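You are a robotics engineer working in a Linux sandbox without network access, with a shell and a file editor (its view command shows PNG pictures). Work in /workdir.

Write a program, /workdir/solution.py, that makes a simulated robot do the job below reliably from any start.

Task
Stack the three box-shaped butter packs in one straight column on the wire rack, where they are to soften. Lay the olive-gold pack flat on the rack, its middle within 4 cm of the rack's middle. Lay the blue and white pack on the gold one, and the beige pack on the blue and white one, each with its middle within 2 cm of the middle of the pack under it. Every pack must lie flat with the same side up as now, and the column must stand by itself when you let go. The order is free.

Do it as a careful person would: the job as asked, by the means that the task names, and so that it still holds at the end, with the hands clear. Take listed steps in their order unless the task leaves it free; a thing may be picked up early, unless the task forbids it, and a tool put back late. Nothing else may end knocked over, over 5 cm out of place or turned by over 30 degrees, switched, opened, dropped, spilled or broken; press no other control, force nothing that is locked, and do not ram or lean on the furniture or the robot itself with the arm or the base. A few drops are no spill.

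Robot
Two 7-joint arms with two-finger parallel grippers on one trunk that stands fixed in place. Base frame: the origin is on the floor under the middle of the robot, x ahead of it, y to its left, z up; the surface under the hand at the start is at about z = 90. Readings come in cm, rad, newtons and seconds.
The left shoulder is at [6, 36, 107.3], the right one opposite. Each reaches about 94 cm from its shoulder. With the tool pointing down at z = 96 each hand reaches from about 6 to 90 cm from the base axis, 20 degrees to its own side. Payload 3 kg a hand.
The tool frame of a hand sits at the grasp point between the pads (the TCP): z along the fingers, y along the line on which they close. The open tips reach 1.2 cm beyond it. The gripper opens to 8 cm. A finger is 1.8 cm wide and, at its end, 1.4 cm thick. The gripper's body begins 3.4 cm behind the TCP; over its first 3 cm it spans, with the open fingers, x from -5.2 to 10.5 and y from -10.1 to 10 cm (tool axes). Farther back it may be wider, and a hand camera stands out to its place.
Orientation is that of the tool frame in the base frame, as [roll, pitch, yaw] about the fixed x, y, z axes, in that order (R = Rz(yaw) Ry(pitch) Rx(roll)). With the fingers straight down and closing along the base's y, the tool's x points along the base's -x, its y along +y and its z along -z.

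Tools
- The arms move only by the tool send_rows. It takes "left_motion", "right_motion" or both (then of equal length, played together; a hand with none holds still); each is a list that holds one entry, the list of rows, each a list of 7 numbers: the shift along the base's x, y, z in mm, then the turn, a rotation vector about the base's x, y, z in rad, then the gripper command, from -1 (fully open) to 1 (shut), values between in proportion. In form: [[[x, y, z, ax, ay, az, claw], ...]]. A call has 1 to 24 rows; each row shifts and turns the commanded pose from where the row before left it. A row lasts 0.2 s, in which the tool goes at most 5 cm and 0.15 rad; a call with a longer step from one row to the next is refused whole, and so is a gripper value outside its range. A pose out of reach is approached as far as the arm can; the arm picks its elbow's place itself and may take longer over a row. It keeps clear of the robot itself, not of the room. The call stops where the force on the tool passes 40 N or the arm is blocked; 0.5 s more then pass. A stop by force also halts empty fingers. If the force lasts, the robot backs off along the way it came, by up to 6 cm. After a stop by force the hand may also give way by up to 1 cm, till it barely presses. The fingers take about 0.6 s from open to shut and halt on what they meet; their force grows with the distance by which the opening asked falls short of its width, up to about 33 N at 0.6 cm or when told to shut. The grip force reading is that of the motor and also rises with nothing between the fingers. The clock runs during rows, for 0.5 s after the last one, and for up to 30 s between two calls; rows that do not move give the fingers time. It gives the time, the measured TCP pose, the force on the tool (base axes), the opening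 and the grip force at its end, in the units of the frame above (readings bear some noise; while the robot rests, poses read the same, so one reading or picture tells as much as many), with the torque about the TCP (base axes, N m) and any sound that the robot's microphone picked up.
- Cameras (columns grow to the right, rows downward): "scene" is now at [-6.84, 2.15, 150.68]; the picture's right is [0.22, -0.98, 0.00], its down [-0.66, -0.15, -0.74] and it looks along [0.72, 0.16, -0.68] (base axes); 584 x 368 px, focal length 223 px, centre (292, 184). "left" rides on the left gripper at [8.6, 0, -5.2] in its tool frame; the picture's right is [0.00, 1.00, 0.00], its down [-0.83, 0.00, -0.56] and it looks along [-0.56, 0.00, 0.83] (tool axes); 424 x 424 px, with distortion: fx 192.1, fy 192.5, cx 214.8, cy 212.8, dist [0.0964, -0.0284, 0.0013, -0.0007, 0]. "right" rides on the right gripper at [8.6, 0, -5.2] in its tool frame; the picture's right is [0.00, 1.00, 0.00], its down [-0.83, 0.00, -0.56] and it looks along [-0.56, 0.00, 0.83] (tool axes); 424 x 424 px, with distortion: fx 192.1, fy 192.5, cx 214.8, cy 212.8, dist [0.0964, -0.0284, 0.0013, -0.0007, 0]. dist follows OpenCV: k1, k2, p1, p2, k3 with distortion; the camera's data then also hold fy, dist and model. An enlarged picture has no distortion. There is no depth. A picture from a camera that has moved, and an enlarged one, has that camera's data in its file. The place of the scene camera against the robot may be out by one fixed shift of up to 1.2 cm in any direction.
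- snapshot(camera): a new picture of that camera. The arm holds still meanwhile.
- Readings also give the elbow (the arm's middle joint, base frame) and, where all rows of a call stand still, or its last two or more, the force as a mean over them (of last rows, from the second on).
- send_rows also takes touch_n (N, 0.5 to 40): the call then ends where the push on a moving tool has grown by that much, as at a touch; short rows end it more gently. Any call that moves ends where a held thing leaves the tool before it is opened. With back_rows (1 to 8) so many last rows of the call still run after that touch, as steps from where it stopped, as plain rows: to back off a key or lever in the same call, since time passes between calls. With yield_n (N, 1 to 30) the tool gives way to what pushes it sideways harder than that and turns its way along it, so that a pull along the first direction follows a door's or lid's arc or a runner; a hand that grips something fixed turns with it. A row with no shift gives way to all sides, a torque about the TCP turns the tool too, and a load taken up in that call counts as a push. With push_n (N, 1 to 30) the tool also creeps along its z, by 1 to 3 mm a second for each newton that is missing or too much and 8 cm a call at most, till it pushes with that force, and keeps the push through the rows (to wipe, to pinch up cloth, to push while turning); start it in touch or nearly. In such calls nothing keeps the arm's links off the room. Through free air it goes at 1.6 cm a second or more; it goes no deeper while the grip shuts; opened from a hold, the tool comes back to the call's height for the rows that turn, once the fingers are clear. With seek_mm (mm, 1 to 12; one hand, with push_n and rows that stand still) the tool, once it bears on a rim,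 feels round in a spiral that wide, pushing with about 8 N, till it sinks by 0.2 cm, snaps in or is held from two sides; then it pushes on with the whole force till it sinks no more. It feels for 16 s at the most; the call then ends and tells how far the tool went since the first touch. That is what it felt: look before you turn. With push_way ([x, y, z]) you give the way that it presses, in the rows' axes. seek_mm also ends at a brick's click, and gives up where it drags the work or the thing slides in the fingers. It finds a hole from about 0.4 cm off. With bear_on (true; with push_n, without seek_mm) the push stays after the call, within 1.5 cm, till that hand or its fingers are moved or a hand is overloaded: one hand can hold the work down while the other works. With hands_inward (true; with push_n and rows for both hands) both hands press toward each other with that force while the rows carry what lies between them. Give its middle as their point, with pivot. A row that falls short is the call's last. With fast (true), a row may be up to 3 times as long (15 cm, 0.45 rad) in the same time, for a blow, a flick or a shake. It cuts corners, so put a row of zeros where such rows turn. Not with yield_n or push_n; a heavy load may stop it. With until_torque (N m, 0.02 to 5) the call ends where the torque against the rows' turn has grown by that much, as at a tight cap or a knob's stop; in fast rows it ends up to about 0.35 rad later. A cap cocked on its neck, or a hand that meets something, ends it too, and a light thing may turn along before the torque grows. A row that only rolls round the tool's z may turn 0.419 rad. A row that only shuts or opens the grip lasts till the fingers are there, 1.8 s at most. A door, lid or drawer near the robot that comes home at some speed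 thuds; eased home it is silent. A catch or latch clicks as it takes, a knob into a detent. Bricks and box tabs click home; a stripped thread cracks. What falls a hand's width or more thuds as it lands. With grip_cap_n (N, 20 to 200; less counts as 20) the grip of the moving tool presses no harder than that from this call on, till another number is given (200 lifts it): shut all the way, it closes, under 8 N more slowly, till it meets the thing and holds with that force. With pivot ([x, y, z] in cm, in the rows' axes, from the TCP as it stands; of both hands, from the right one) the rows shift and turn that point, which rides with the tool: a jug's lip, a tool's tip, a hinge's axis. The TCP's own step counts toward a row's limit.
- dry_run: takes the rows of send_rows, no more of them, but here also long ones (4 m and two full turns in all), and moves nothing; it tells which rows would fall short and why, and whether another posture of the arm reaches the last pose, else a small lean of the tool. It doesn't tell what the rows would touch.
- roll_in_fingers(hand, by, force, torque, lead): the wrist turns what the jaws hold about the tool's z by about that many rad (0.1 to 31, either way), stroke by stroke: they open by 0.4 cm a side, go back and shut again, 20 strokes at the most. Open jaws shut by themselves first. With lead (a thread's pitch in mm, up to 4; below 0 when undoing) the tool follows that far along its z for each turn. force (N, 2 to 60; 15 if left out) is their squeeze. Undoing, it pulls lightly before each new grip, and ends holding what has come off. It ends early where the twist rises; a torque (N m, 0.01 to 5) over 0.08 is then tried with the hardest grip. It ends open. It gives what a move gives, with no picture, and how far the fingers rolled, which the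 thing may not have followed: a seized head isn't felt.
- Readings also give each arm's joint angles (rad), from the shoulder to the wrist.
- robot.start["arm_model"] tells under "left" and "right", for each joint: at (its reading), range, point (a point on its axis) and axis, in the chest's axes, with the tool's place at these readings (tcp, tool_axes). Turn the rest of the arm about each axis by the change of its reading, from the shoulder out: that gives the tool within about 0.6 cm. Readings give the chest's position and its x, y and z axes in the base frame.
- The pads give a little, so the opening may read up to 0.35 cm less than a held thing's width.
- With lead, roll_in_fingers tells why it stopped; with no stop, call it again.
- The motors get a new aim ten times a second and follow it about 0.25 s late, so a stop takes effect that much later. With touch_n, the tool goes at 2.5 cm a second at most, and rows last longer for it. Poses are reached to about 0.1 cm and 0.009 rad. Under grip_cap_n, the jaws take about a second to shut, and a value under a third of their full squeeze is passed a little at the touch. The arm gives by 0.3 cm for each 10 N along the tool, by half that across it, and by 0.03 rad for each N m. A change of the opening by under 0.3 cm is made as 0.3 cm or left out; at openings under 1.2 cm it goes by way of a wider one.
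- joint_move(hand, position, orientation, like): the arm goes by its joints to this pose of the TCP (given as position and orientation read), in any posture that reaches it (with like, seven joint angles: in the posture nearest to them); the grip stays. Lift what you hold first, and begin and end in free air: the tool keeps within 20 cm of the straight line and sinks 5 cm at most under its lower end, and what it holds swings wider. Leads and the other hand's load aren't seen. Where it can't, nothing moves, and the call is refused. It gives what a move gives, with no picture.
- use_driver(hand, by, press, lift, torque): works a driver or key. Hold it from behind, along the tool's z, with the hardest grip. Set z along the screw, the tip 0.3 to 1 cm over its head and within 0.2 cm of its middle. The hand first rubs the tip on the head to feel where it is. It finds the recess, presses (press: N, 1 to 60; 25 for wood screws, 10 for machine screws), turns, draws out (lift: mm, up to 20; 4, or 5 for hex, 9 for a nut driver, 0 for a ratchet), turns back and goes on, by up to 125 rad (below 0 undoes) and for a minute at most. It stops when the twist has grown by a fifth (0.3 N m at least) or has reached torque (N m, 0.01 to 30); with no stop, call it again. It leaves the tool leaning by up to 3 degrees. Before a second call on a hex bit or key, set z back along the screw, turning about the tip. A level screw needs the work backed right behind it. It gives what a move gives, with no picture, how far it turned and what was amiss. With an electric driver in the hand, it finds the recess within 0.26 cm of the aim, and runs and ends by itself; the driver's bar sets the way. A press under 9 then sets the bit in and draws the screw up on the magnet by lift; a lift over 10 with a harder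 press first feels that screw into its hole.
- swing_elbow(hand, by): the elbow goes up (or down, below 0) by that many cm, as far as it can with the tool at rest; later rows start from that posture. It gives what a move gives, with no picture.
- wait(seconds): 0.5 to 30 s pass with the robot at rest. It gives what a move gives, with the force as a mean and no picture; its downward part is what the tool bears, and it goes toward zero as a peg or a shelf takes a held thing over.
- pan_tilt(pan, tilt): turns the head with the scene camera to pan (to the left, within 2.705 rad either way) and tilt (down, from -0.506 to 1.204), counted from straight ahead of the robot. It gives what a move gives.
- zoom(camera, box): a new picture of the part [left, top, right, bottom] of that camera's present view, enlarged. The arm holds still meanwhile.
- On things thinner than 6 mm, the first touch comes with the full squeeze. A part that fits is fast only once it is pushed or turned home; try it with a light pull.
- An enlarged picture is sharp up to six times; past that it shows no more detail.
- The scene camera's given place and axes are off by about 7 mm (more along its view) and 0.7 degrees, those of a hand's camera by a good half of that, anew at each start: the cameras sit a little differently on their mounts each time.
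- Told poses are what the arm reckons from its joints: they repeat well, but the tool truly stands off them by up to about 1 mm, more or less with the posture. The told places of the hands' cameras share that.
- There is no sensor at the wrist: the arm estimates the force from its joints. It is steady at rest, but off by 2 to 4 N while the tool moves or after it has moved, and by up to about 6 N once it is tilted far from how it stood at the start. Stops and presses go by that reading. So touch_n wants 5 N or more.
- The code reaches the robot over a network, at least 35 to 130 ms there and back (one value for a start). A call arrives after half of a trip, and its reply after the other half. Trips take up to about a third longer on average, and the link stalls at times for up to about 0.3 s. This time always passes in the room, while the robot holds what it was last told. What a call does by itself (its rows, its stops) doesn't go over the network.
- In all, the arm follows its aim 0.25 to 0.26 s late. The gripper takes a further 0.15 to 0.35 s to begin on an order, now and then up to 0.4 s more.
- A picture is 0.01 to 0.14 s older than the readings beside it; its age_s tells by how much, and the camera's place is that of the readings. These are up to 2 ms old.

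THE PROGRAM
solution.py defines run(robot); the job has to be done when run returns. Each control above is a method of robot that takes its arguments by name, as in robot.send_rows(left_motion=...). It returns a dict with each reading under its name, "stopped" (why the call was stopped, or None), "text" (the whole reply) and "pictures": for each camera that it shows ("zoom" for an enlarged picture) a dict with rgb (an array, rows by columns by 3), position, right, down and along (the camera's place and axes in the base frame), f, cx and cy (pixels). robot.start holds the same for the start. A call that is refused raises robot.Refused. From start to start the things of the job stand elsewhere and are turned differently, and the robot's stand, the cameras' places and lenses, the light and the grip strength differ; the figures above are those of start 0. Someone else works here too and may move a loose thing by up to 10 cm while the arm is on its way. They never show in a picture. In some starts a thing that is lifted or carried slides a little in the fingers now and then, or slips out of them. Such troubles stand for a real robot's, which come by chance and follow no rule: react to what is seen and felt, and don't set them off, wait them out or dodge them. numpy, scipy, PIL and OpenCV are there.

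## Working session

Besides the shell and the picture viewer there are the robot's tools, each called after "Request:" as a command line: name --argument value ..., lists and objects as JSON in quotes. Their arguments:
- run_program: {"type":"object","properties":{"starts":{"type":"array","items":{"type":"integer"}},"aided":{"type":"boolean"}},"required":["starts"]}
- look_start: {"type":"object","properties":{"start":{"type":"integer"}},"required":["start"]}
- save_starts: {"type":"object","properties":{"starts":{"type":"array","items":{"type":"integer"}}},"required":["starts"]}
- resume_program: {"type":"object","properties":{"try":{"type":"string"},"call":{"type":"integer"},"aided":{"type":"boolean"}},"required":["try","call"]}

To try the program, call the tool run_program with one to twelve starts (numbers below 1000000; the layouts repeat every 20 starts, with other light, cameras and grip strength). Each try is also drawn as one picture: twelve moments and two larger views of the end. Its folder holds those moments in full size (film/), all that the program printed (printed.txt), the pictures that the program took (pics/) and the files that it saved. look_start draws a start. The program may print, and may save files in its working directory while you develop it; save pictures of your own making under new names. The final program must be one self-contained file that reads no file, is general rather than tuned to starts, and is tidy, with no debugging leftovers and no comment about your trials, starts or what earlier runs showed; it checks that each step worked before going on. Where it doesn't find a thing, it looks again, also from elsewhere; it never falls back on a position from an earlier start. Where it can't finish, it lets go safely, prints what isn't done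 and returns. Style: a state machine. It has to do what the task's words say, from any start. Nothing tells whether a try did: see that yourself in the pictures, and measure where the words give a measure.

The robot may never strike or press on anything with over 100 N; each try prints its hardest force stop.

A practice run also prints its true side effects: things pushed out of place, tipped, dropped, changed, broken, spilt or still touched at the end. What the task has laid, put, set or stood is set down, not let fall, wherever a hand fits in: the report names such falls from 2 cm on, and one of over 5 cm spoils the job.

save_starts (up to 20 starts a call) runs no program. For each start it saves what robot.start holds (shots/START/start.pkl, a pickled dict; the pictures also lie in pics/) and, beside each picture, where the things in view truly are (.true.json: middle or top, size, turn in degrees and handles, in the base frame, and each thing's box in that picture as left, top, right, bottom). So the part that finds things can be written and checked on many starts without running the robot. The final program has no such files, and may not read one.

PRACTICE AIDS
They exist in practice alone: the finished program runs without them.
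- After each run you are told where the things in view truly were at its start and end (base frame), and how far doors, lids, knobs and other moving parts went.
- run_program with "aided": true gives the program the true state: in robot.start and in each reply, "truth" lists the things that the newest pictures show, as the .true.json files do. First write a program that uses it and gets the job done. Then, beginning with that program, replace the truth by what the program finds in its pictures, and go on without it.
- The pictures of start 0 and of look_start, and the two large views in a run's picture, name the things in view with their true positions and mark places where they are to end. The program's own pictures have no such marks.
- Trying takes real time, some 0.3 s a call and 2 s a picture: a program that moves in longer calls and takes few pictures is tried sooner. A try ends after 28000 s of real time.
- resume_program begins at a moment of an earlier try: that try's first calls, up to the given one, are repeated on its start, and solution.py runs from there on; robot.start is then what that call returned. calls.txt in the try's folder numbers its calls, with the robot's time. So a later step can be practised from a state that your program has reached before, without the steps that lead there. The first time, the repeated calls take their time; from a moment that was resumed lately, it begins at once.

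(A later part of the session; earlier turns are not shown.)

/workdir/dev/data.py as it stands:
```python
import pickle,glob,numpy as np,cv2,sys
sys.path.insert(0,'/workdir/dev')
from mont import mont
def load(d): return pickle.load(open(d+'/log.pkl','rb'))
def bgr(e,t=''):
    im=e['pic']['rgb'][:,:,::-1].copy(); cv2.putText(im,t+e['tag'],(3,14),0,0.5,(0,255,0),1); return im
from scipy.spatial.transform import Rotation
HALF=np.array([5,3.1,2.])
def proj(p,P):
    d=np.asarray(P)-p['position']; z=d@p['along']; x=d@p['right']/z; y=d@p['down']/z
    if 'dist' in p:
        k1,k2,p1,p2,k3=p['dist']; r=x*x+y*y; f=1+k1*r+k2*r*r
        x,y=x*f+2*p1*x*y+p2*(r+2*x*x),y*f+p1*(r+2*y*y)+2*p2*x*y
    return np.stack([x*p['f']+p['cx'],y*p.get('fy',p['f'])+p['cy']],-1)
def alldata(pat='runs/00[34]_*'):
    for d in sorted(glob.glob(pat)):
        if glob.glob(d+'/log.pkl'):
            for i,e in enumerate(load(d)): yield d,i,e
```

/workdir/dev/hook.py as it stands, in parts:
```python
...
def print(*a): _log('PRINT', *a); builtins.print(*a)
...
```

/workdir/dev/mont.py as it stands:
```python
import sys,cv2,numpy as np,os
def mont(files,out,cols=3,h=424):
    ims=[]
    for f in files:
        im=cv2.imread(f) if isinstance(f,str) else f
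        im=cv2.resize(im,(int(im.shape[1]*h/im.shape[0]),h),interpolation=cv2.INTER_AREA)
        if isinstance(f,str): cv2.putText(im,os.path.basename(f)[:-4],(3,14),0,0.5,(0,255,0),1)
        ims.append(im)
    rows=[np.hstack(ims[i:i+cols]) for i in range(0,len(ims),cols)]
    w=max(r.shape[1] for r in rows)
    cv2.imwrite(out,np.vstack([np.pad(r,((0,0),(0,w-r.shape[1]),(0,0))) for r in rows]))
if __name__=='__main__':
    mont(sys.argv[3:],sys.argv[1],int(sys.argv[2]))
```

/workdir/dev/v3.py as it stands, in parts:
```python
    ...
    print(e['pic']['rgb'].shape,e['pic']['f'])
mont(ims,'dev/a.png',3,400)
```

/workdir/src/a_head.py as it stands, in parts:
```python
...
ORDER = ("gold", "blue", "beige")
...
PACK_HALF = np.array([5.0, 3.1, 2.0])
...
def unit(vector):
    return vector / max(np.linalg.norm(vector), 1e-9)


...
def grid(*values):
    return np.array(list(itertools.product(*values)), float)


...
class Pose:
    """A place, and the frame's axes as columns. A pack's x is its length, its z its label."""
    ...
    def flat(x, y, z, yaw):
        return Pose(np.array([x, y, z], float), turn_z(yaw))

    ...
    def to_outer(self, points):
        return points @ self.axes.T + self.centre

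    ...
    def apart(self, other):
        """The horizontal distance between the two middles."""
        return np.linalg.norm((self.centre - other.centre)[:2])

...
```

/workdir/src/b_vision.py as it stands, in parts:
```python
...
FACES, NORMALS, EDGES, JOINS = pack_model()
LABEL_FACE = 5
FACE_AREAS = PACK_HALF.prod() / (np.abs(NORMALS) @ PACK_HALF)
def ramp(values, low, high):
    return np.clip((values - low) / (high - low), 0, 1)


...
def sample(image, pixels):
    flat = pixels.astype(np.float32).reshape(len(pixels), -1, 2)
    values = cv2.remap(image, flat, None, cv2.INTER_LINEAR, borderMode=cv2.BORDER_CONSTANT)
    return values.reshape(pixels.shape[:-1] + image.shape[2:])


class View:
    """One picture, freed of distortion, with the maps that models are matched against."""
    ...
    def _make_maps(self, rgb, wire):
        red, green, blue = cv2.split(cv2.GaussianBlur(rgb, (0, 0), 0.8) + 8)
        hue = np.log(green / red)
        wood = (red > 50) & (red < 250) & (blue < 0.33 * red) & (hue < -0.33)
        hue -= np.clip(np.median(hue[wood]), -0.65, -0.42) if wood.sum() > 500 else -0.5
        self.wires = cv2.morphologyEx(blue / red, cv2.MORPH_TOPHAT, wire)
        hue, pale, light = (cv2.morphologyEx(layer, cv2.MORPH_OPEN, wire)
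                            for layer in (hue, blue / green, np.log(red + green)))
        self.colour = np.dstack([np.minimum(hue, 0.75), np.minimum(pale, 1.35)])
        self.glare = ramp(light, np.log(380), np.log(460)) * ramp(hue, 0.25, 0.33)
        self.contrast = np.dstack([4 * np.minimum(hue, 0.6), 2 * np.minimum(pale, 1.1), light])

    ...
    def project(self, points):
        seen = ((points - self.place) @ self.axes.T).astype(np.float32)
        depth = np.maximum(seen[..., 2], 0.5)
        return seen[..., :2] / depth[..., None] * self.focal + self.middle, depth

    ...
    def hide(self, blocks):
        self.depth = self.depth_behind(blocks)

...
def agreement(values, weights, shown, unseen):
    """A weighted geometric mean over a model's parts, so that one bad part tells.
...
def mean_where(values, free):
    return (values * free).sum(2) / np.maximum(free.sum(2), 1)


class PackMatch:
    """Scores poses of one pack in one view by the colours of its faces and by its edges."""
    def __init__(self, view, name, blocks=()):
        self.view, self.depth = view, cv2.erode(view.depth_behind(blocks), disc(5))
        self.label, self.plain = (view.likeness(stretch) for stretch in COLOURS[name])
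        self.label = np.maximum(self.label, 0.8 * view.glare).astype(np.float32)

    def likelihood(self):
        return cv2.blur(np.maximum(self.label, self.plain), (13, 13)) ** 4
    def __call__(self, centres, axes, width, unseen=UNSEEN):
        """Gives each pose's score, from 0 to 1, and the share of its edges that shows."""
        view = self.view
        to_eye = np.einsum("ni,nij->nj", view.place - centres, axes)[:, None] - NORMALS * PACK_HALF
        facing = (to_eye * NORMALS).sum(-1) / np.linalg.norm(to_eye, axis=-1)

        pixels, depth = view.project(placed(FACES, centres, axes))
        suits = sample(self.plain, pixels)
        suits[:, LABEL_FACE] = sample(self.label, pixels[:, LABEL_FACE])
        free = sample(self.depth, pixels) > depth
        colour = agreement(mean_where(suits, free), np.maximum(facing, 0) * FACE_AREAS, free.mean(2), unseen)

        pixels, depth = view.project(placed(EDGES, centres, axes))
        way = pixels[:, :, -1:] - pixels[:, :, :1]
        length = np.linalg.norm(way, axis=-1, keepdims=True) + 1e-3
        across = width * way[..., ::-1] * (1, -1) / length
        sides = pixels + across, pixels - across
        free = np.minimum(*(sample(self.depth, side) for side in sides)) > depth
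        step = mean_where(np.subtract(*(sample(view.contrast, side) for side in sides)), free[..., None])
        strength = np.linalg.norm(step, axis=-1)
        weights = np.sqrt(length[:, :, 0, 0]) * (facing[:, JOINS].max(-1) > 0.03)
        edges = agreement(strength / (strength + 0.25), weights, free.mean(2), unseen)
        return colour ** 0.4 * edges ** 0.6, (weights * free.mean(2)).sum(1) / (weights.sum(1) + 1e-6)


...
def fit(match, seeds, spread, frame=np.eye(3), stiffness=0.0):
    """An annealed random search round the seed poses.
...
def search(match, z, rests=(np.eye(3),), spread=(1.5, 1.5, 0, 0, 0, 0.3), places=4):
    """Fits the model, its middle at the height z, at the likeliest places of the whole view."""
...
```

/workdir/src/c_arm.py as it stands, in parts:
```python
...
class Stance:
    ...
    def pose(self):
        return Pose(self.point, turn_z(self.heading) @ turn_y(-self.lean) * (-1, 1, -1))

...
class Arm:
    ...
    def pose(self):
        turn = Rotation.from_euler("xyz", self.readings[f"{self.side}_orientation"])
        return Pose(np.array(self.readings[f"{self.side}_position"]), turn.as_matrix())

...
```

Request:
run_program --starts '[0,8]'

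```text
start 0: the program ran to its end; ended at 183 s after 95 calls; force stops 0; side effects: none; picture: runs/007_start0/film.png
truly, at the start (base frame, cm): butter pack middle [56.0, -10.0, 92.0], turned -90.0 degrees; cooling rack top [75.4, 14.4, 91.8], turned 7.0 degrees; butter pack middle [69.0, -10.0, 92.0], turned -90.0 degrees; butter pack middle [82.0, -10.0, 92.0], turned -90.0 degrees; clear cake box middle [60.2, 41.2, 91.8], turned -60.0 degrees; cooling rack middle [75.4, 14.4, 90.9], turned 7.0 degrees; cake box lid middle [74.1, 49.2, 94.3], turned to 162.0 degrees (shut 0.0, open 162.0)
truly, at the end (base frame, cm): butter pack middle [76.2, 14.7, 93.8], turned -90.0 degrees; cooling rack top [75.4, 14.4, 91.8], turned 7.0 degrees; butter pack middle [76.2, 14.8, 97.8], turned -90.0 degrees; butter pack middle [76.3, 15.0, 101.8], turned -87.0 degrees; clear cake box middle [60.2, 41.2, 91.8], turned -60.0 degrees; cake box lid middle [74.1, 49.2, 94.3], turned to 162.0 degrees (shut 0.0, open 162.0); cooling rack middle [75.4, 14.4, 90.9], turned 7.0 degrees
truly, parts that move: cake box lid turns from 0 (shut) to 162 (open) degrees: 162 at the start, 162 to 162 on the way, 162 at the end
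The gold pack is set down at x = 76.1, y = 14.7.
The blue pack is set down at x = 76.1, y = 14.8.
The beige pack is set down at x = 68.0, y = -10.0.
carry: stopped in row 5 (left hand): the held thing left the tool; the commanded pose is now the measured one
carry: stopped in row 4 (left hand): the held thing left the tool; the commanded pose is now the measured one
carry: stopped in row 4 (left hand): the held thing left the tool; the commanded pose is now the measured one
The beige pack is set down at x = 76.3, y = 15.0.
The column stands on the rack.

start 8: the program ran to its end; ended at 95 s after 52 calls; force stops 0; side effects: none; picture: runs/007_start8/film.png
truly, at the start (base frame, cm): butter pack middle [46.0, -5.0, 92.0], turned -90.0 degrees; cooling rack top [58.9, 17.9, 91.8], turned 4.0 degrees; butter pack middle [59.0, -5.0, 92.0], turned -90.0 degrees; butter pack middle [72.0, -5.0, 92.0], turned -90.0 degrees; cooling rack middle [58.9, 17.9, 90.9], turned 4.0 degrees; clear cake box middle [50.2, 46.2, 91.8], turned -60.0 degrees; cake box lid middle [64.0, 54.2, 94.3], turned to 162.0 degrees (shut 0.0, open 162.0); pumpkin cake middle [77.3, 50.3, 92.5]
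truly, at the end (base frame, cm): butter pack middle [59.0, 18.5, 93.8], turned -90.0 degrees; cooling rack top [58.9, 17.9, 91.8], turned 4.0 degrees; butter pack middle [59.0, 18.3, 97.8], turned -89.0 degrees; butter pack middle [58.8, 18.3, 101.8], turned -89.0 degrees; clear cake box middle [50.2, 46.2, 91.8], turned -60.0 degrees; cake box lid middle [64.0, 54.2, 94.3], turned to 162.0 degrees (shut 0.0, open 162.0); cooling rack middle [58.9, 17.9, 90.9], turned 4.0 degrees; pumpkin cake middle [77.3, 50.3, 92.5]; paper square middle [78.2, 52.1, 90.1], its own corners [[73.4, 60.8, 90.0], [69.0, 48.9, 90.0], [83.7, 42.8, 90.0], [84.0, 56.8, 90.5]], 100% lying open
truly, parts that move: cake box lid turns from 0 (shut) to 162 (open) degrees: 162 at the start, 162 to 162 on the way, 162 at the end
The gold pack is set down at x = 59.0, y = 18.3.
The blue pack is set down at x = 59.0, y = 18.8.
The beige pack is set down at x = 58.8, y = 18.7.
The column stands on the rack.
```

```bash
cd /workdir && cut -c1-230 runs/007_start0/log.txt | head -150; wc -l src/*
```

```text
   pic 0
   0.0 SURVEY
   pic 1
     fit rack n20 (76.4,14.7,91.1 y-174 t0) s0.79 q0.77 v1.00
     fit rack n20 (72.0,7.7,89.3 y-83 t0) s0.62 q0.61 v1.00
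     fit rack n20 (76.5,14.7,91.1 y6 t0) s0.79 q0.77 v1.00
     fit rack n20 (66.9,20.9,92.8 y96 t0) s0.61 q0.61 v1.00
     fit gold n20 (57.1,-9.7,92.0 y88 t0) s0.85 q0.86 v1.00
     fit gold n20 (58.3,-7.9,92.0 y-2 t0) s0.60 q0.65 v1.00
     fit gold n20 (58.1,-11.5,92.0 y173 t0) s0.57 q0.62 v1.00
     fit gold n20 (57.1,-9.7,92.0 y88 t0) s0.85 q0.86 v1.00
     fit blue n20 (70.2,-9.8,92.0 y89 t0) s0.91 q0.92 v1.00
     fit blue n20 (63.4,-34.3,92.0 y-90 t0) s0.60 q0.65 v1.00
     fit blue n15 (91.1,48.7,92.0 y39 t0) s0.57 q0.61 v1.00
     fit blue n20 (75.7,49.5,92.0 y-49 t0) s0.54 q0.57 v1.00
     fit blue n1 (65.0,-9.0,96.0 y88 t0) s0.81 q0.84 v1.00
     fit blue n1 (70.2,-9.8,92.0 y89 t0) s0.91 q0.92 v1.00
     fit beige n20 (83.4,-9.8,92.0 y-93 t0) s0.85 q0.87 v0.94
     fit beige n20 (70.3,47.1,92.0 y111 t0) s0.60 q0.63 v1.00
     fit beige n20 (90.7,45.9,92.0 y-162 t0) s0.70 q0.73 v1.00
     fit beige n12 (90.9,63.4,92.0 y150 t0) s0.62 q0.66 v1.00
     fit beige n1 (65.0,-9.0,96.0 y88 t0) s0.77 q0.80 v1.00
     fit beige n1 (64.9,-9.0,96.0 y88 t0) s0.77 q0.80 v1.00
     fit beige n1 (69.7,-9.5,92.0 y88 t0) s0.64 q0.90 v0.52
     fit beige n2 (68.1,-9.5,93.5 y87 t3) s0.83 q0.84 v1.00
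    {'gold': '(57.1,-9.7,92.0 y88 t0)', 'blue': '(70.2,-9.8,92.0 y89 t0)', 'beige': '(69.7,-9.5,92.0 y88 t0)'} rack (76.7,14.8,90.9 y-174 t0) shift [0. 0. 0.] missing set()
    cpu 3.8
   5.2 PLAN
    gold left [57.1,-9.7,92.3 h-92 l0] -> [76.7,14.8,94.1 h-90 l0] onto None slides False cost 1.02
   5.2 APPROACH
   pic 2
     fit gold n1 (56.5,-9.9,92.0 y91 t0) s0.83 q0.84 v1.00
    {'gold': '(56.5,-9.9,92.0 y91 t0)', 'blue': '(69.6,-10.0,92.0 y89 t0)', 'beige': '(69.1,-9.7,92.0 y88 t0)'} rack (76.1,14.6,90.9 y-174 t0) shift [-0.6 -0.2  0. ] missing set()
  13.1 PLAN
    gold left [56.5,-9.9,92.3 h-89 l0] -> [76.1,14.6,94.1 h-90 l0] onto None slides False cost 0.40
  13.1 APPROACH
   pic 3
     fit gold n1 (56.5,-9.9,92.0 y91 t0) s0.81 q0.83 v1.00
    {'gold': '(56.5,-9.9,92.0 y91 t0)', 'blue': '(69.6,-10.0,92.0 y89 t0)', 'beige': '(69.1,-9.7,92.0 y88 t0)'} rack (76.1,14.6,90.9 y-174 t0) shift [-0.6 -0.2  0. ] missing set()
  14.7 GRASP
    send [56.4,-9.8,92.3 h-89 l0] {'touch_n': 8} None F [0.1, 0.0, 2.1] op 7.99
   pic 4
     fit gold n1 (56.4,-10.0,92.1 y90 t0) s0.67 q0.82 v0.77
    held [-0.16 -0.    0.35] -0.1 cam [-0.04  0.    0.06] goal (76.1,14.6,93.8 y90 t0)
  20.9 CARRY
  25.7 ALIGN
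   pic 5
     fit gold n1 (76.4,14.6,97.1 y-90 t0) s0.61 q0.72 v0.75
    held [-0.15  0.    0.36] -0.1 cam [-0.04  0.    0.06] goal (76.1,14.6,93.8 y90 t0)
  25.7 SET_DOWN
    send [76.1,14.8,94.2 h-90 l-0] {'touch_n': 6} stopped in row 7 (left hand): the force on the tool changed by as much as was asked; the commanded pose now li F [-0.1, -0.8, -1.9] op 6.2
PRINT The gold pack is set down at x = 76.1, y = 14.7.
  31.6 SURVEY
   pic 6
     fit rack n1 (75.8,14.5,91.1 y-174 t0) s0.80 q0.78 v1.00
     fit rack n20 (75.9,14.6,91.1 y-174 t0) s0.80 q0.78 v1.00
     fit rack n20 (71.8,7.6,89.1 y97 t0) s0.59 q0.63 v0.78
     fit rack n20 (67.4,21.0,93.0 y-84 t0) s0.60 q0.60 v0.94
     fit rack n20 (75.8,14.5,91.1 y-174 t0) s0.80 q0.78 v1.00
     fit gold n1 (77.3,14.9,93.8 y-90 t0) s0.81 q0.83 v1.00
     fit blue n1 (68.7,-9.7,92.0 y88 t0) s0.58 q0.80 v0.42
     fit blue n1 (64.4,-9.1,96.0 y88 t0) s0.82 q0.85 v1.00
     fit beige n1 (68.5,-10.4,92.0 y91 t0) s0.45 q0.28 v0.01
     fit beige n20 (82.9,-9.9,92.0 y-91 t0) s0.84 q0.88 v0.85
     fit beige n15 (90.3,63.1,92.0 y-31 t0) s0.64 q0.67 v1.00
     fit beige n15 (90.1,45.8,92.0 y18 t0) s0.71 q0.74 v1.00
     fit beige n20 (69.6,46.9,92.0 y-69 t0) s0.60 q0.64 v1.00
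     fit beige n1 (80.6,20.9,97.8 y-96 t0) s0.50 q0.53 v0.87
     fit beige n1 (68.4,-10.4,92.0 y91 t0) s0.45 q0.28 v0.01
     fit beige n1 (70.0,-9.1,100.0 y89 t0) s0.69 q0.74 v0.82
     fit beige n1 (82.9,-10.0,92.0 y88 t0) s0.84 q0.88 v0.85
     fit beige n2 (77.7,-9.4,95.2 y87 t3) s0.80 q0.87 v0.81
    {'gold': '(76.1,14.7,93.8 y-90 t0)', 'blue': '(63.2,-9.4,96.0 y88 t0)', 'beige': '(81.7,-10.2,92.0 y-91 t0)'} rack (74.9,14.4,90.9 y-174 t0) shift [-1.8 -0.4  0. ] missing set()
    cpu 3.0
  35.3 PLAN
    blue left [63.2,-9.4,96.3 h-92 l0] -> [76.1,14.7,98.1 h-90 l0] onto gold slides False cost 0.97
  35.3 APPROACH
   pic 7
     fit blue n1 (67.0,-8.9,96.0 y92 t0) s0.57 q0.60 v0.99
     fit blue n1 (69.5,-9.9,92.0 y91 t0) s0.90 q0.91 v1.00
    {'gold': '(76.1,14.7,93.8 y-90 t0)', 'blue': '(69.5,-9.9,92.0 y91 t0)', 'beige': '(81.7,-10.2,92.0 y-91 t0)'} rack (74.9,14.4,90.9 y-174 t0) shift [-1.8 -0.4  0. ] missing set()
  42.3 PLAN
    blue left [69.5,-9.9,92.6 h-89 l10] -> [76.1,14.7,98.4 h-90 l10] onto gold slides False cost 0.76
  42.3 APPROACH
   pic 8
     fit blue n1 (69.4,-9.9,92.0 y90 t0) s0.91 q0.92 v1.00
    {'gold': '(76.1,14.7,93.8 y-90 t0)', 'blue': '(69.4,-9.9,92.0 y90 t0)', 'beige': '(81.7,-10.2,92.0 y-91 t0)'} rack (74.9,14.4,90.9 y-174 t0) shift [-1.8 -0.4  0. ] missing set()
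  44.3 GRASP
    send [69.5,-9.9,92.6 h-90 l10] {'touch_n': 8} None F [-1.3, 0.3, 1.3] op 7.99
   pic 9
     fit blue n1 (69.4,-10.1,92.0 y91 t0) s0.81 q0.87 v0.85
    held [-0.09 -0.    0.61] 10.0 cam [-0.04  0.    0.05] goal (76.1,14.7,97.8 y-90 t0)
  50.5 CARRY
  54.7 ALIGN
   pic 10
     fit blue n1 (76.5,14.7,101.1 y-90 t1) s0.74 q0.81 v0.80
     fit gold n1 (76.5,14.8,93.8 y-90 t0) s0.58 q0.77 v0.60
    held [-0.1   0.    0.64] 10.0 cam [-0.04  0.    0.05] goal (76.2,14.8,97.8 y-90 t0)
  54.7 SET_DOWN
    send [76.1,15.0,98.4 h-90 l10] {'touch_n': 6} stopped in row 8 (left hand): the force on the tool changed by as much as was asked; the commanded pose now li F [-1.1, 0.5, 1.4] op 6.2
PRINT The blue pack is set down at x = 76.1, y = 14.8.
  60.5 SURVEY
   pic 11
     fit rack n1 (74.7,14.4,91.0 y-174 t0) s0.79 q0.79 v0.96
     fit rack n20 (74.8,14.4,90.9 y6 t0) s0.79 q0.79 v0.96
     fit rack n20 (64.9,20.6,93.0 y-84 t0) s0.59 q0.60 v0.93
     fit rack n20 (72.0,7.7,88.8 y96 t0) s0.57 q0.60 v0.80
     fit rack n20 (74.6,14.3,91.1 y-174 t0) s0.79 q0.79 v0.96
     fit blue n1 (75.9,14.8,97.8 y-86 t0) s0.84 q0.86 v1.00
     fit gold n1 (75.5,14.6,93.8 y-86 t0) s0.58 q0.75 v0.40
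     fit beige n1 (81.6,-10.2,92.0 y-91 t0) s0.83 q0.85 v1.00
    {'gold': '(75.7,14.6,93.8 y-86 t0)', 'blue': '(76.1,14.8,97.8 y-86 t0)', 'beige': '(81.8,-10.2,92.0 y-91 t0)'} rack (75.2,14.4,90.9 y-174 t0) shift [-1.5 -0.4  0. ] missing set()
  64.3 PLAN
    beige right [81.8,-10.2,93.0 h89 l20] -> [68.0,-10.0,93.0 h90 l20] onto None slides False cost 1.49
  64.3 APPROACH
   pic 12
     fit beige n1 (82.0,-10.4,92.0 y-93 t0) s0.68 q0.72 v1.00
     fit beige n2 (82.5,43.4,92.0 y-94 t0) s0.65 q0.69 v0.91
     fit beige n4 (85.8,65.8,92.0 y-178 t0) s0.71 q0.74 v1.00
     fit beige n3 (89.1,59.9,92.0 y160 t0) s0.66 q0.69 v1.00
     fit beige n20 (86.6,25.5,92.0 y177 t0) s0.59 q0.62 v1.00
     fit beige n1 (84.2,18.2,97.8 y-88 t0) s0.62 q0.66 v1.00
     fit beige n1 (84.7,13.9,93.8 y-65 t0) s0.54 q0.58 v0.97
     fit beige n1 (81.6,14.5,101.8 y-97 t0) s0.50 q0.55 v0.71
     fit beige n1 (85.1,54.0,93.8 y-80 t0) s0.67 q0.69 v1.00
    {'gold': '(75.7,14.6,93.8 y-86 t0)', 'blue': '(76.1,14.8,97.8 y-86 t0)', 'beige': '(82.0,-10.4,92.0 y-93 t0)'} rack (75.2,14.4,90.9 y-174 t0) shift [-1.5 -0.4  0. ] missing set()
  70.6 GRASP
    send [82.0,-10.4,93.0 h87 l20] {'touch_n': 8} None F [2.8, -1.8, 1.2] op 7.99
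   pic 13
     fit beige n1 (82.0,-9.6,91.5 y-91 t0) s0.70 q0.73 v1.00
    held [0.3  0.   1.03] 19.9 cam [ 0.52 -0.   -0.76] goal (68.0,-10.0,92.0 y90 t0)
  78.8 CARRY
  81.6 ALIGN
   pic 14
     fit beige n1 (68.1,-10.0,95.4 y90 t4) s0.67 q0.72 v0.95
    held [ 0.26 -0.    0.95] 19.9 cam [ 0.52 -0.   -0.76] goal (68.0,-10.0,92.0 y90 t0)
  81.6 SET_DOWN
    send [68.0,-10.0,93.1 h90 l20] {'touch_n': 6} stopped in row 7 (right hand): the force on the tool changed by as much as was asked; the commanded pose now l F [2.2, -1.7, 0.1] op 6.27
PRINT The beige pack is set down at x = 68.0, y = -10.0.
  87.4 SURVEY
   pic 15
     fit rack n1 (74.9,14.3,91.1 y-174 t0) s0.79 q0.79 v0.96
     fit rack n20 (65.9,20.5,92.3 y-85 t0) s0.59 q0.60 v0.92
     fit rack n20 (74.9,14.3,91.1 y-174 t0) s0.79 q0.79 v0.96
     fit rack n20 (71.4,7.7,88.5 y-84 t0) s0.58 q0.62 v0.78
     fit rack n20 (74.7,14.3,91.2 y-174 t0) s0.79 q0.79 v0.96
     fit blue n1 (75.8,14.8,97.8 y-86 t0) s0.80 q0.84 v1.00
     fit gold n1 (76.3,14.6,93.8 y-94 t0) s0.57 q0.83 v0.38
     fit beige n1 (67.7,-9.7,92.0 y91 t0) s0.86 q0.87 v1.00
    {'gold': '(76.7,14.4,93.8 y-94 t0)', 'blue': '(76.1,14.5,97.8 y-86 t0)', 'beige': '(68.0,-10.0,92.0 y91 t0)'} rack (75.5,14.1,90.9 y-174 t0) shift [-1.2 -0.6  0. ] missing set()
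  108 src/a_head.py
  260 src/b_vision.py
  169 src/c_arm.py
  148 src/d_scene.py
  139 src/e_plan.py
  260 src/f_job.py
 1084 total
```

View /workdir/runs/007_start0/film.png

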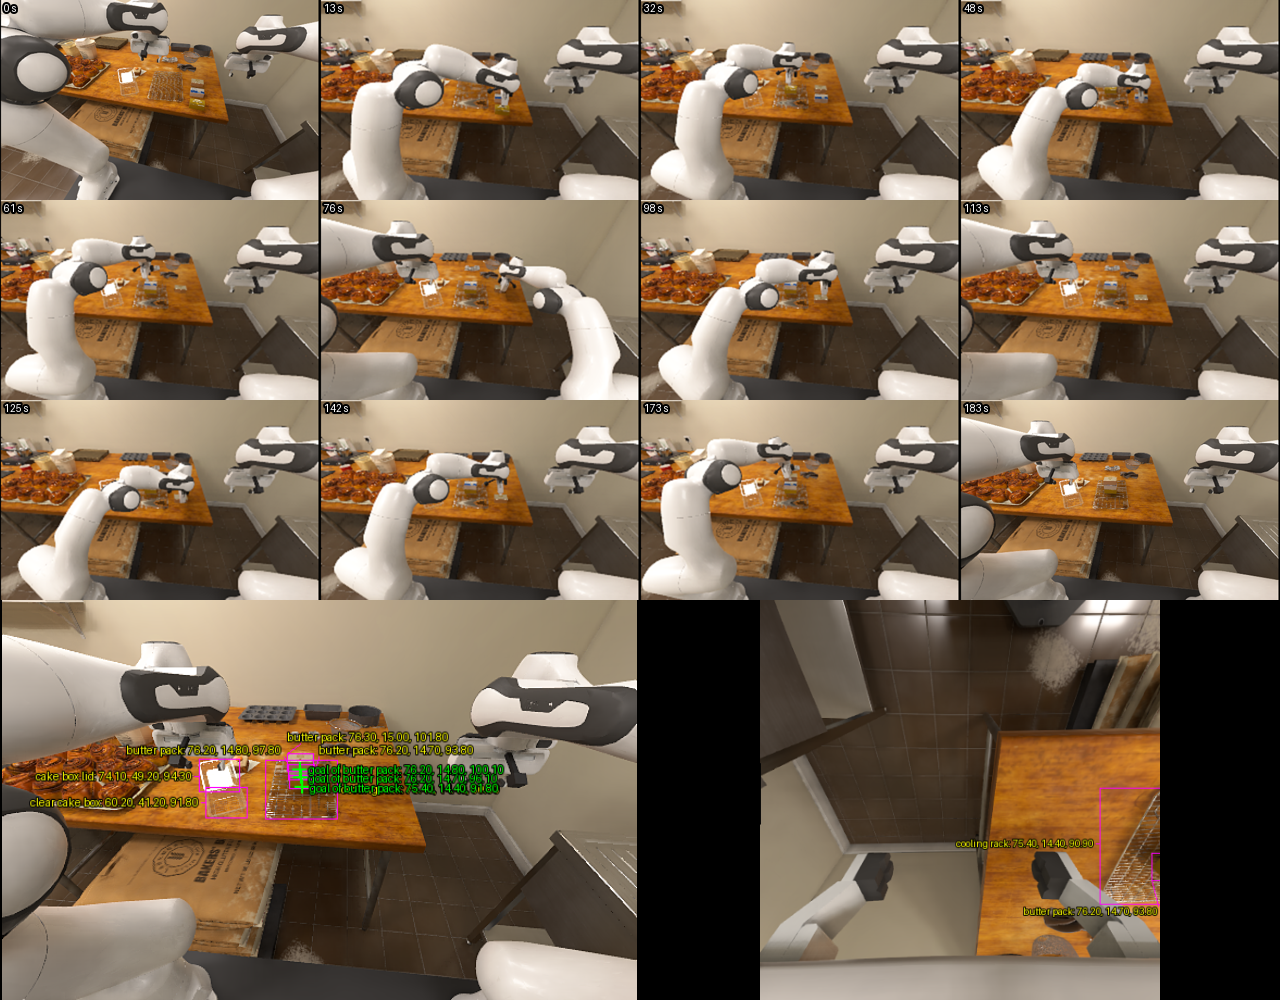

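```bash
cd /workdir && cat > dev/common.py <<'E'
from data import *
import time,multiprocessing as mp
cv2.setNumThreads(1)
exec(''.join(open(f'src/{f}.py').read() for f in('a_head','b_vision','c_arm','d_scene','e_plan','f_job')))
np.set_printoptions(suppress=True,linewidth=200,precision=2)
def tp(t): return Pose.flat(*t['centre'],np.radians(t['yaw']))
def tool_pose(e):
    s=e['cam']; return Pose(np.array(e['r'][s+'_position']),Rotation.from_euler('xyz',e['r'][s+'_orientation']).as_matrix())
def hand_blocks(tool,opening):
    parts=[((0,0,-6),(3.2,11,2.6))]
    for side in(-1,1):
        parts+=[((0,side*(opening/2+1.0),-0.3),(1.1,1.0,1.6)),((0,side*(opening/2+3),-2.4),(1.1,2.6,1.0))]
    return [(tool@Pose(np.array(c,float),np.eye(3)),np.array(h,float)) for c,h in parts]
def view_of(e,shift=0.):
    v=View(e['pic'],shift if e['cam']=='scene' else 0.)
    if e['cam']!='scene': v.hide(hand_blocks(tool_pose(e),e['r'][e['cam']+'_opening']))
    return v
def und(pic):
    rgb=np.ascontiguousarray(pic['rgb'])
    if 'dist' in pic:
        K=np.array([[pic['f'],0,pic['cx']],[0,pic['fy'],pic['cy']],[0,0,1]]); rgb=cv2.undistort(rgb,K,np.array(pic['dist'],float))
    return rgb[:,:,::-1].copy()
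def draw(im,v,pose,half,col):
    C=grid([-1,1],[-1,1],[-1,1]); P=v.project(pose.to_outer(C*half))[0]
    for i in range(8):
        for j in range(i):
            if np.abs(C[i]-C[j]).sum()==2: cv2.line(im,tuple(np.round(P[i]*16).astype(int).tolist()),tuple(np.round(P[j]*16).astype(int).tolist()),col,1,cv2.LINE_AA,4)
def gray(a): return cv2.cvtColor((np.clip(a,0,1)*255).astype(np.uint8),cv2.COLOR_GRAY2BGR)
OLD=sorted(glob.glob('runs/00[346]_*'))
E
cat > dev/t_col.py <<'E'
from common import *
def one(d):
  R=[]
  for i,e in enumerate(load(d)):
    tag=e['tag'].split()
    if tag[0] not in('survey','hover','high','placed') : continue
    v=view_of(e); T={k:tp(e['packs'][k]) for k in ORDER}
    for k in (ORDER if tag[0]=='survey' else tag[1:]):
        if any(T[j].apart(T[k])<3 and T[j].centre[2]>T[k].centre[2]+1 for j in ORDER): continue
        m=PackMatch(v,k); f=fit(m,[T[k]],(2.5,2.5,0,0,0,.05)); P=f.pose
        px=v.project(P.to_outer(FACES))[0]; fc=np.argmax([unit(v.place-P.to_outer(n*PACK_HALF))@P.axes@n for n in NORMALS[:4]])
        col=sample(v.colour,px); 
        R.append((d[5:],i,tag[0]=='survey',k,sample(m.label,px)[5].mean(),sample(m.plain,px)[fc].mean(),(col[5,:,1]>1.1).mean(),np.sort(col[5,:,1])[-4],np.sort(col[5,:,0])[-4],f.quality))
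  return R
if __name__=='__main__':
    R=sum(mp.Pool(2).map(one,OLD),[])
    for h in(1,0):
      for k in ORDER:
        A=np.array([r[4:] for r in R if r[2]==h and r[3]==k]); print('head' if h else 'hand',k,len(A),*np.percentile(A,[0,5,50,95,100],axis=0).T)
E
time OMP_NUM_THREADS=1 python3 dev/t_col.py
```

```text
head gold 60 [0.67 0.75 0.86 0.98 0.99] [0.78 0.93 0.98 1.   1.  ] [0. 0. 0. 0. 0.] [0.49 0.57 0.66 0.76 0.78] [0.31 0.31 0.35 0.37 0.39] [0.77 0.79 0.82 0.86 0.86]
head blue 95 [0.92 0.93 0.98 1.   1.  ] [0.71 0.92 0.99 1.   1.  ] [0.31 0.38 0.38 0.38 0.44] [1.34 1.35 1.35 1.35 1.35] [0.71 0.75 0.75 0.75 0.75] [0.83 0.84 0.91 0.93 0.93]
head beige 116 [0.92 0.96 1.   1.   1.  ] [0.56 0.89 1.   1.   1.  ] [0. 0. 0. 0. 0.] [0.71 0.74 0.78 0.82 0.83] [0.36 0.36 0.38 0.4  0.41] [0.74 0.81 0.85 0.88 0.89]
hand gold 90 [0.65 0.84 0.93 0.98 0.99] [0.44 0.57 0.85 1.   1.  ] [0. 0. 0. 0. 0.] [0.28 0.41 0.58 0.81 0.93] [0.26 0.29 0.34 0.42 0.45] [0.66 0.74 0.82 0.86 0.87]
hand blue 74 [0.78 0.95 1.   1.   1.  ] [0.63 0.71 0.88 1.   1.  ] [0.31 0.31 0.38 0.44 0.5 ] [1.35 1.35 1.35 1.35 1.35] [0.74 0.75 0.75 0.75 0.75] [0.69 0.75 0.91 0.93 0.93]
hand beige 96 [0.8  0.88 0.94 1.   1.  ] [0.51 0.68 0.95 1.   1.  ] [0. 0. 0. 0. 0.] [0.76 0.8  0.96 1.   1.02] [0.36 0.4  0.47 0.5  0.51] [0.67 0.72 0.81 0.89 0.91]
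real	1m9.328s
user	1m58.899s
sys	0m2.044s
```

```bash
cd /workdir && python3 - <<'E'
s=open('src/b_vision.py').read()
s=s.replace('''        self.glare = ''','''        self.blue = ramp(pale, 1.05, 1.2)
        self.glare = ''')
s=s.replace('''        self.label = np.maximum(self.label, 0.8 * view.glare).astype(np.float32)
''','''        self.label = np.maximum(self.label, 0.8 * view.glare).astype(np.float32)
        self.striped = name == "blue"
''')
s=s.replace('''        colour = agreement(mean_where(suits, free), np.maximum(facing, 0) * FACE_AREAS, free.mean(2), unseen)
''','''        suits = mean_where(suits, free)
        stripe = ramp(mean_where(sample(view.blue, pixels), free)[:, LABEL_FACE], 0.03, 0.22)
        suits[:, LABEL_FACE] *= stripe if self.striped else 1 - stripe
        colour = agreement(suits, np.maximum(facing, 0) * FACE_AREAS, free.mean(2), unseen)
''')
open('src/b_vision.py','w').write(s)
E
cat > dev/t_false.py <<'E'
from common import *
def one(d):
  R=[]; n=0
  for i,e in enumerate(load(d)):
    tag=e['tag'].split()
    if i>0 and (tag[0]!='hover' or tag[1] in [r[3] for r in R if not r[2]]): continue
    v=view_of(e); T={k:tp(e['packs'][k]) for k in ORDER}
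    for k in (ORDER if tag[0]=='survey' else tag[1:]):
        m=PackMatch(v,k); F=search(m,92,places=5); f=fit(m,[T[k]],(2.5,2.5,0,0,0,.05))
        bad=[g for g in F if g.pose.apart(T[k])>7]; b=max(bad,key=lambda g:g.score) if bad else None
        hit=any(g.pose.apart(f.pose)<1 for g in F)
        R.append((d[5:],i,tag[0]=='survey',k,f.score,f.quality,b.score if b else 0,b.quality if b else 0,hit))
        if b and b.score>.64:
            im=und(e['pic']); draw(im,v,b.pose,PACK_HALF,(0,255,0)); c=v.project(b.pose.centre)[0].astype(int); im=np.pad(im,((60,60),(60,60),(0,0))); c=np.clip(c,0,[im.shape[1]-120,im.shape[0]-120]); im=cv2.resize(im[c[1]:c[1]+120,c[0]:c[0]+120],(240,240)); cv2.putText(im,f'{k} {b.score:.2f} {b.quality:.2f}',(3,14),0,.5,(0,255,0),1); R[-1]+=(im,)
  return R
if __name__=='__main__':
    R=sum(mp.Pool(2).map(one,OLD),[])
    for h in(1,0):
      for k in ORDER:
        A=np.array([r[4:9] for r in R if r[2]==h and r[3]==k],float); print('head' if h else 'hand',k,len(A),'true s',np.percentile(A[:,0],[0,10,50]),'q',np.percentile(A[:,1],[0,10,50]),'false s',np.percentile(A[:,2],[50,90,100]),'q',np.percentile(A[:,3],[50,90,100]),'hit',A[:,4].mean().round(2))
    ims=[r[9] for r in R if len(r)>9][:32]
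    if ims: mont(ims,'dev/a.png',8,240)
E
time OMP_NUM_THREADS=1 python3 dev/t_false.py
```

```text
head gold 22 true s [0.77 0.81 0.83] q [0.79 0.83 0.85] false s [0.5  0.52 0.55] q [0.52 0.54 0.57] hit 1.0
head blue 22 true s [0.88 0.89 0.91] q [0.9  0.91 0.92] false s [0.53 0.53 0.54] q [0.55 0.55 0.56] hit 1.0
head beige 22 true s [0.81 0.82 0.84] q [0.84 0.84 0.86] false s [0.69 0.71 0.74] q [0.72 0.74 0.74] hit 1.0
hand gold 22 true s [0.61 0.71 0.78] q [0.66 0.75 0.82] false s [0.46 0.47 0.47] q [0.35 0.52 0.56] hit 1.0
hand blue 22 true s [0.68 0.75 0.88] q [0.73 0.82 0.9 ] false s [0.5  0.53 0.59] q [0.67 0.76 0.91] hit 1.0
hand beige 22 true s [0.63 0.67 0.74] q [0.67 0.72 0.78] false s [0.66 0.71 0.72] q [0.7  0.73 0.74] hit 0.91
real	1m17.228s
user	2m18.146s
sys	0m1.266s
```

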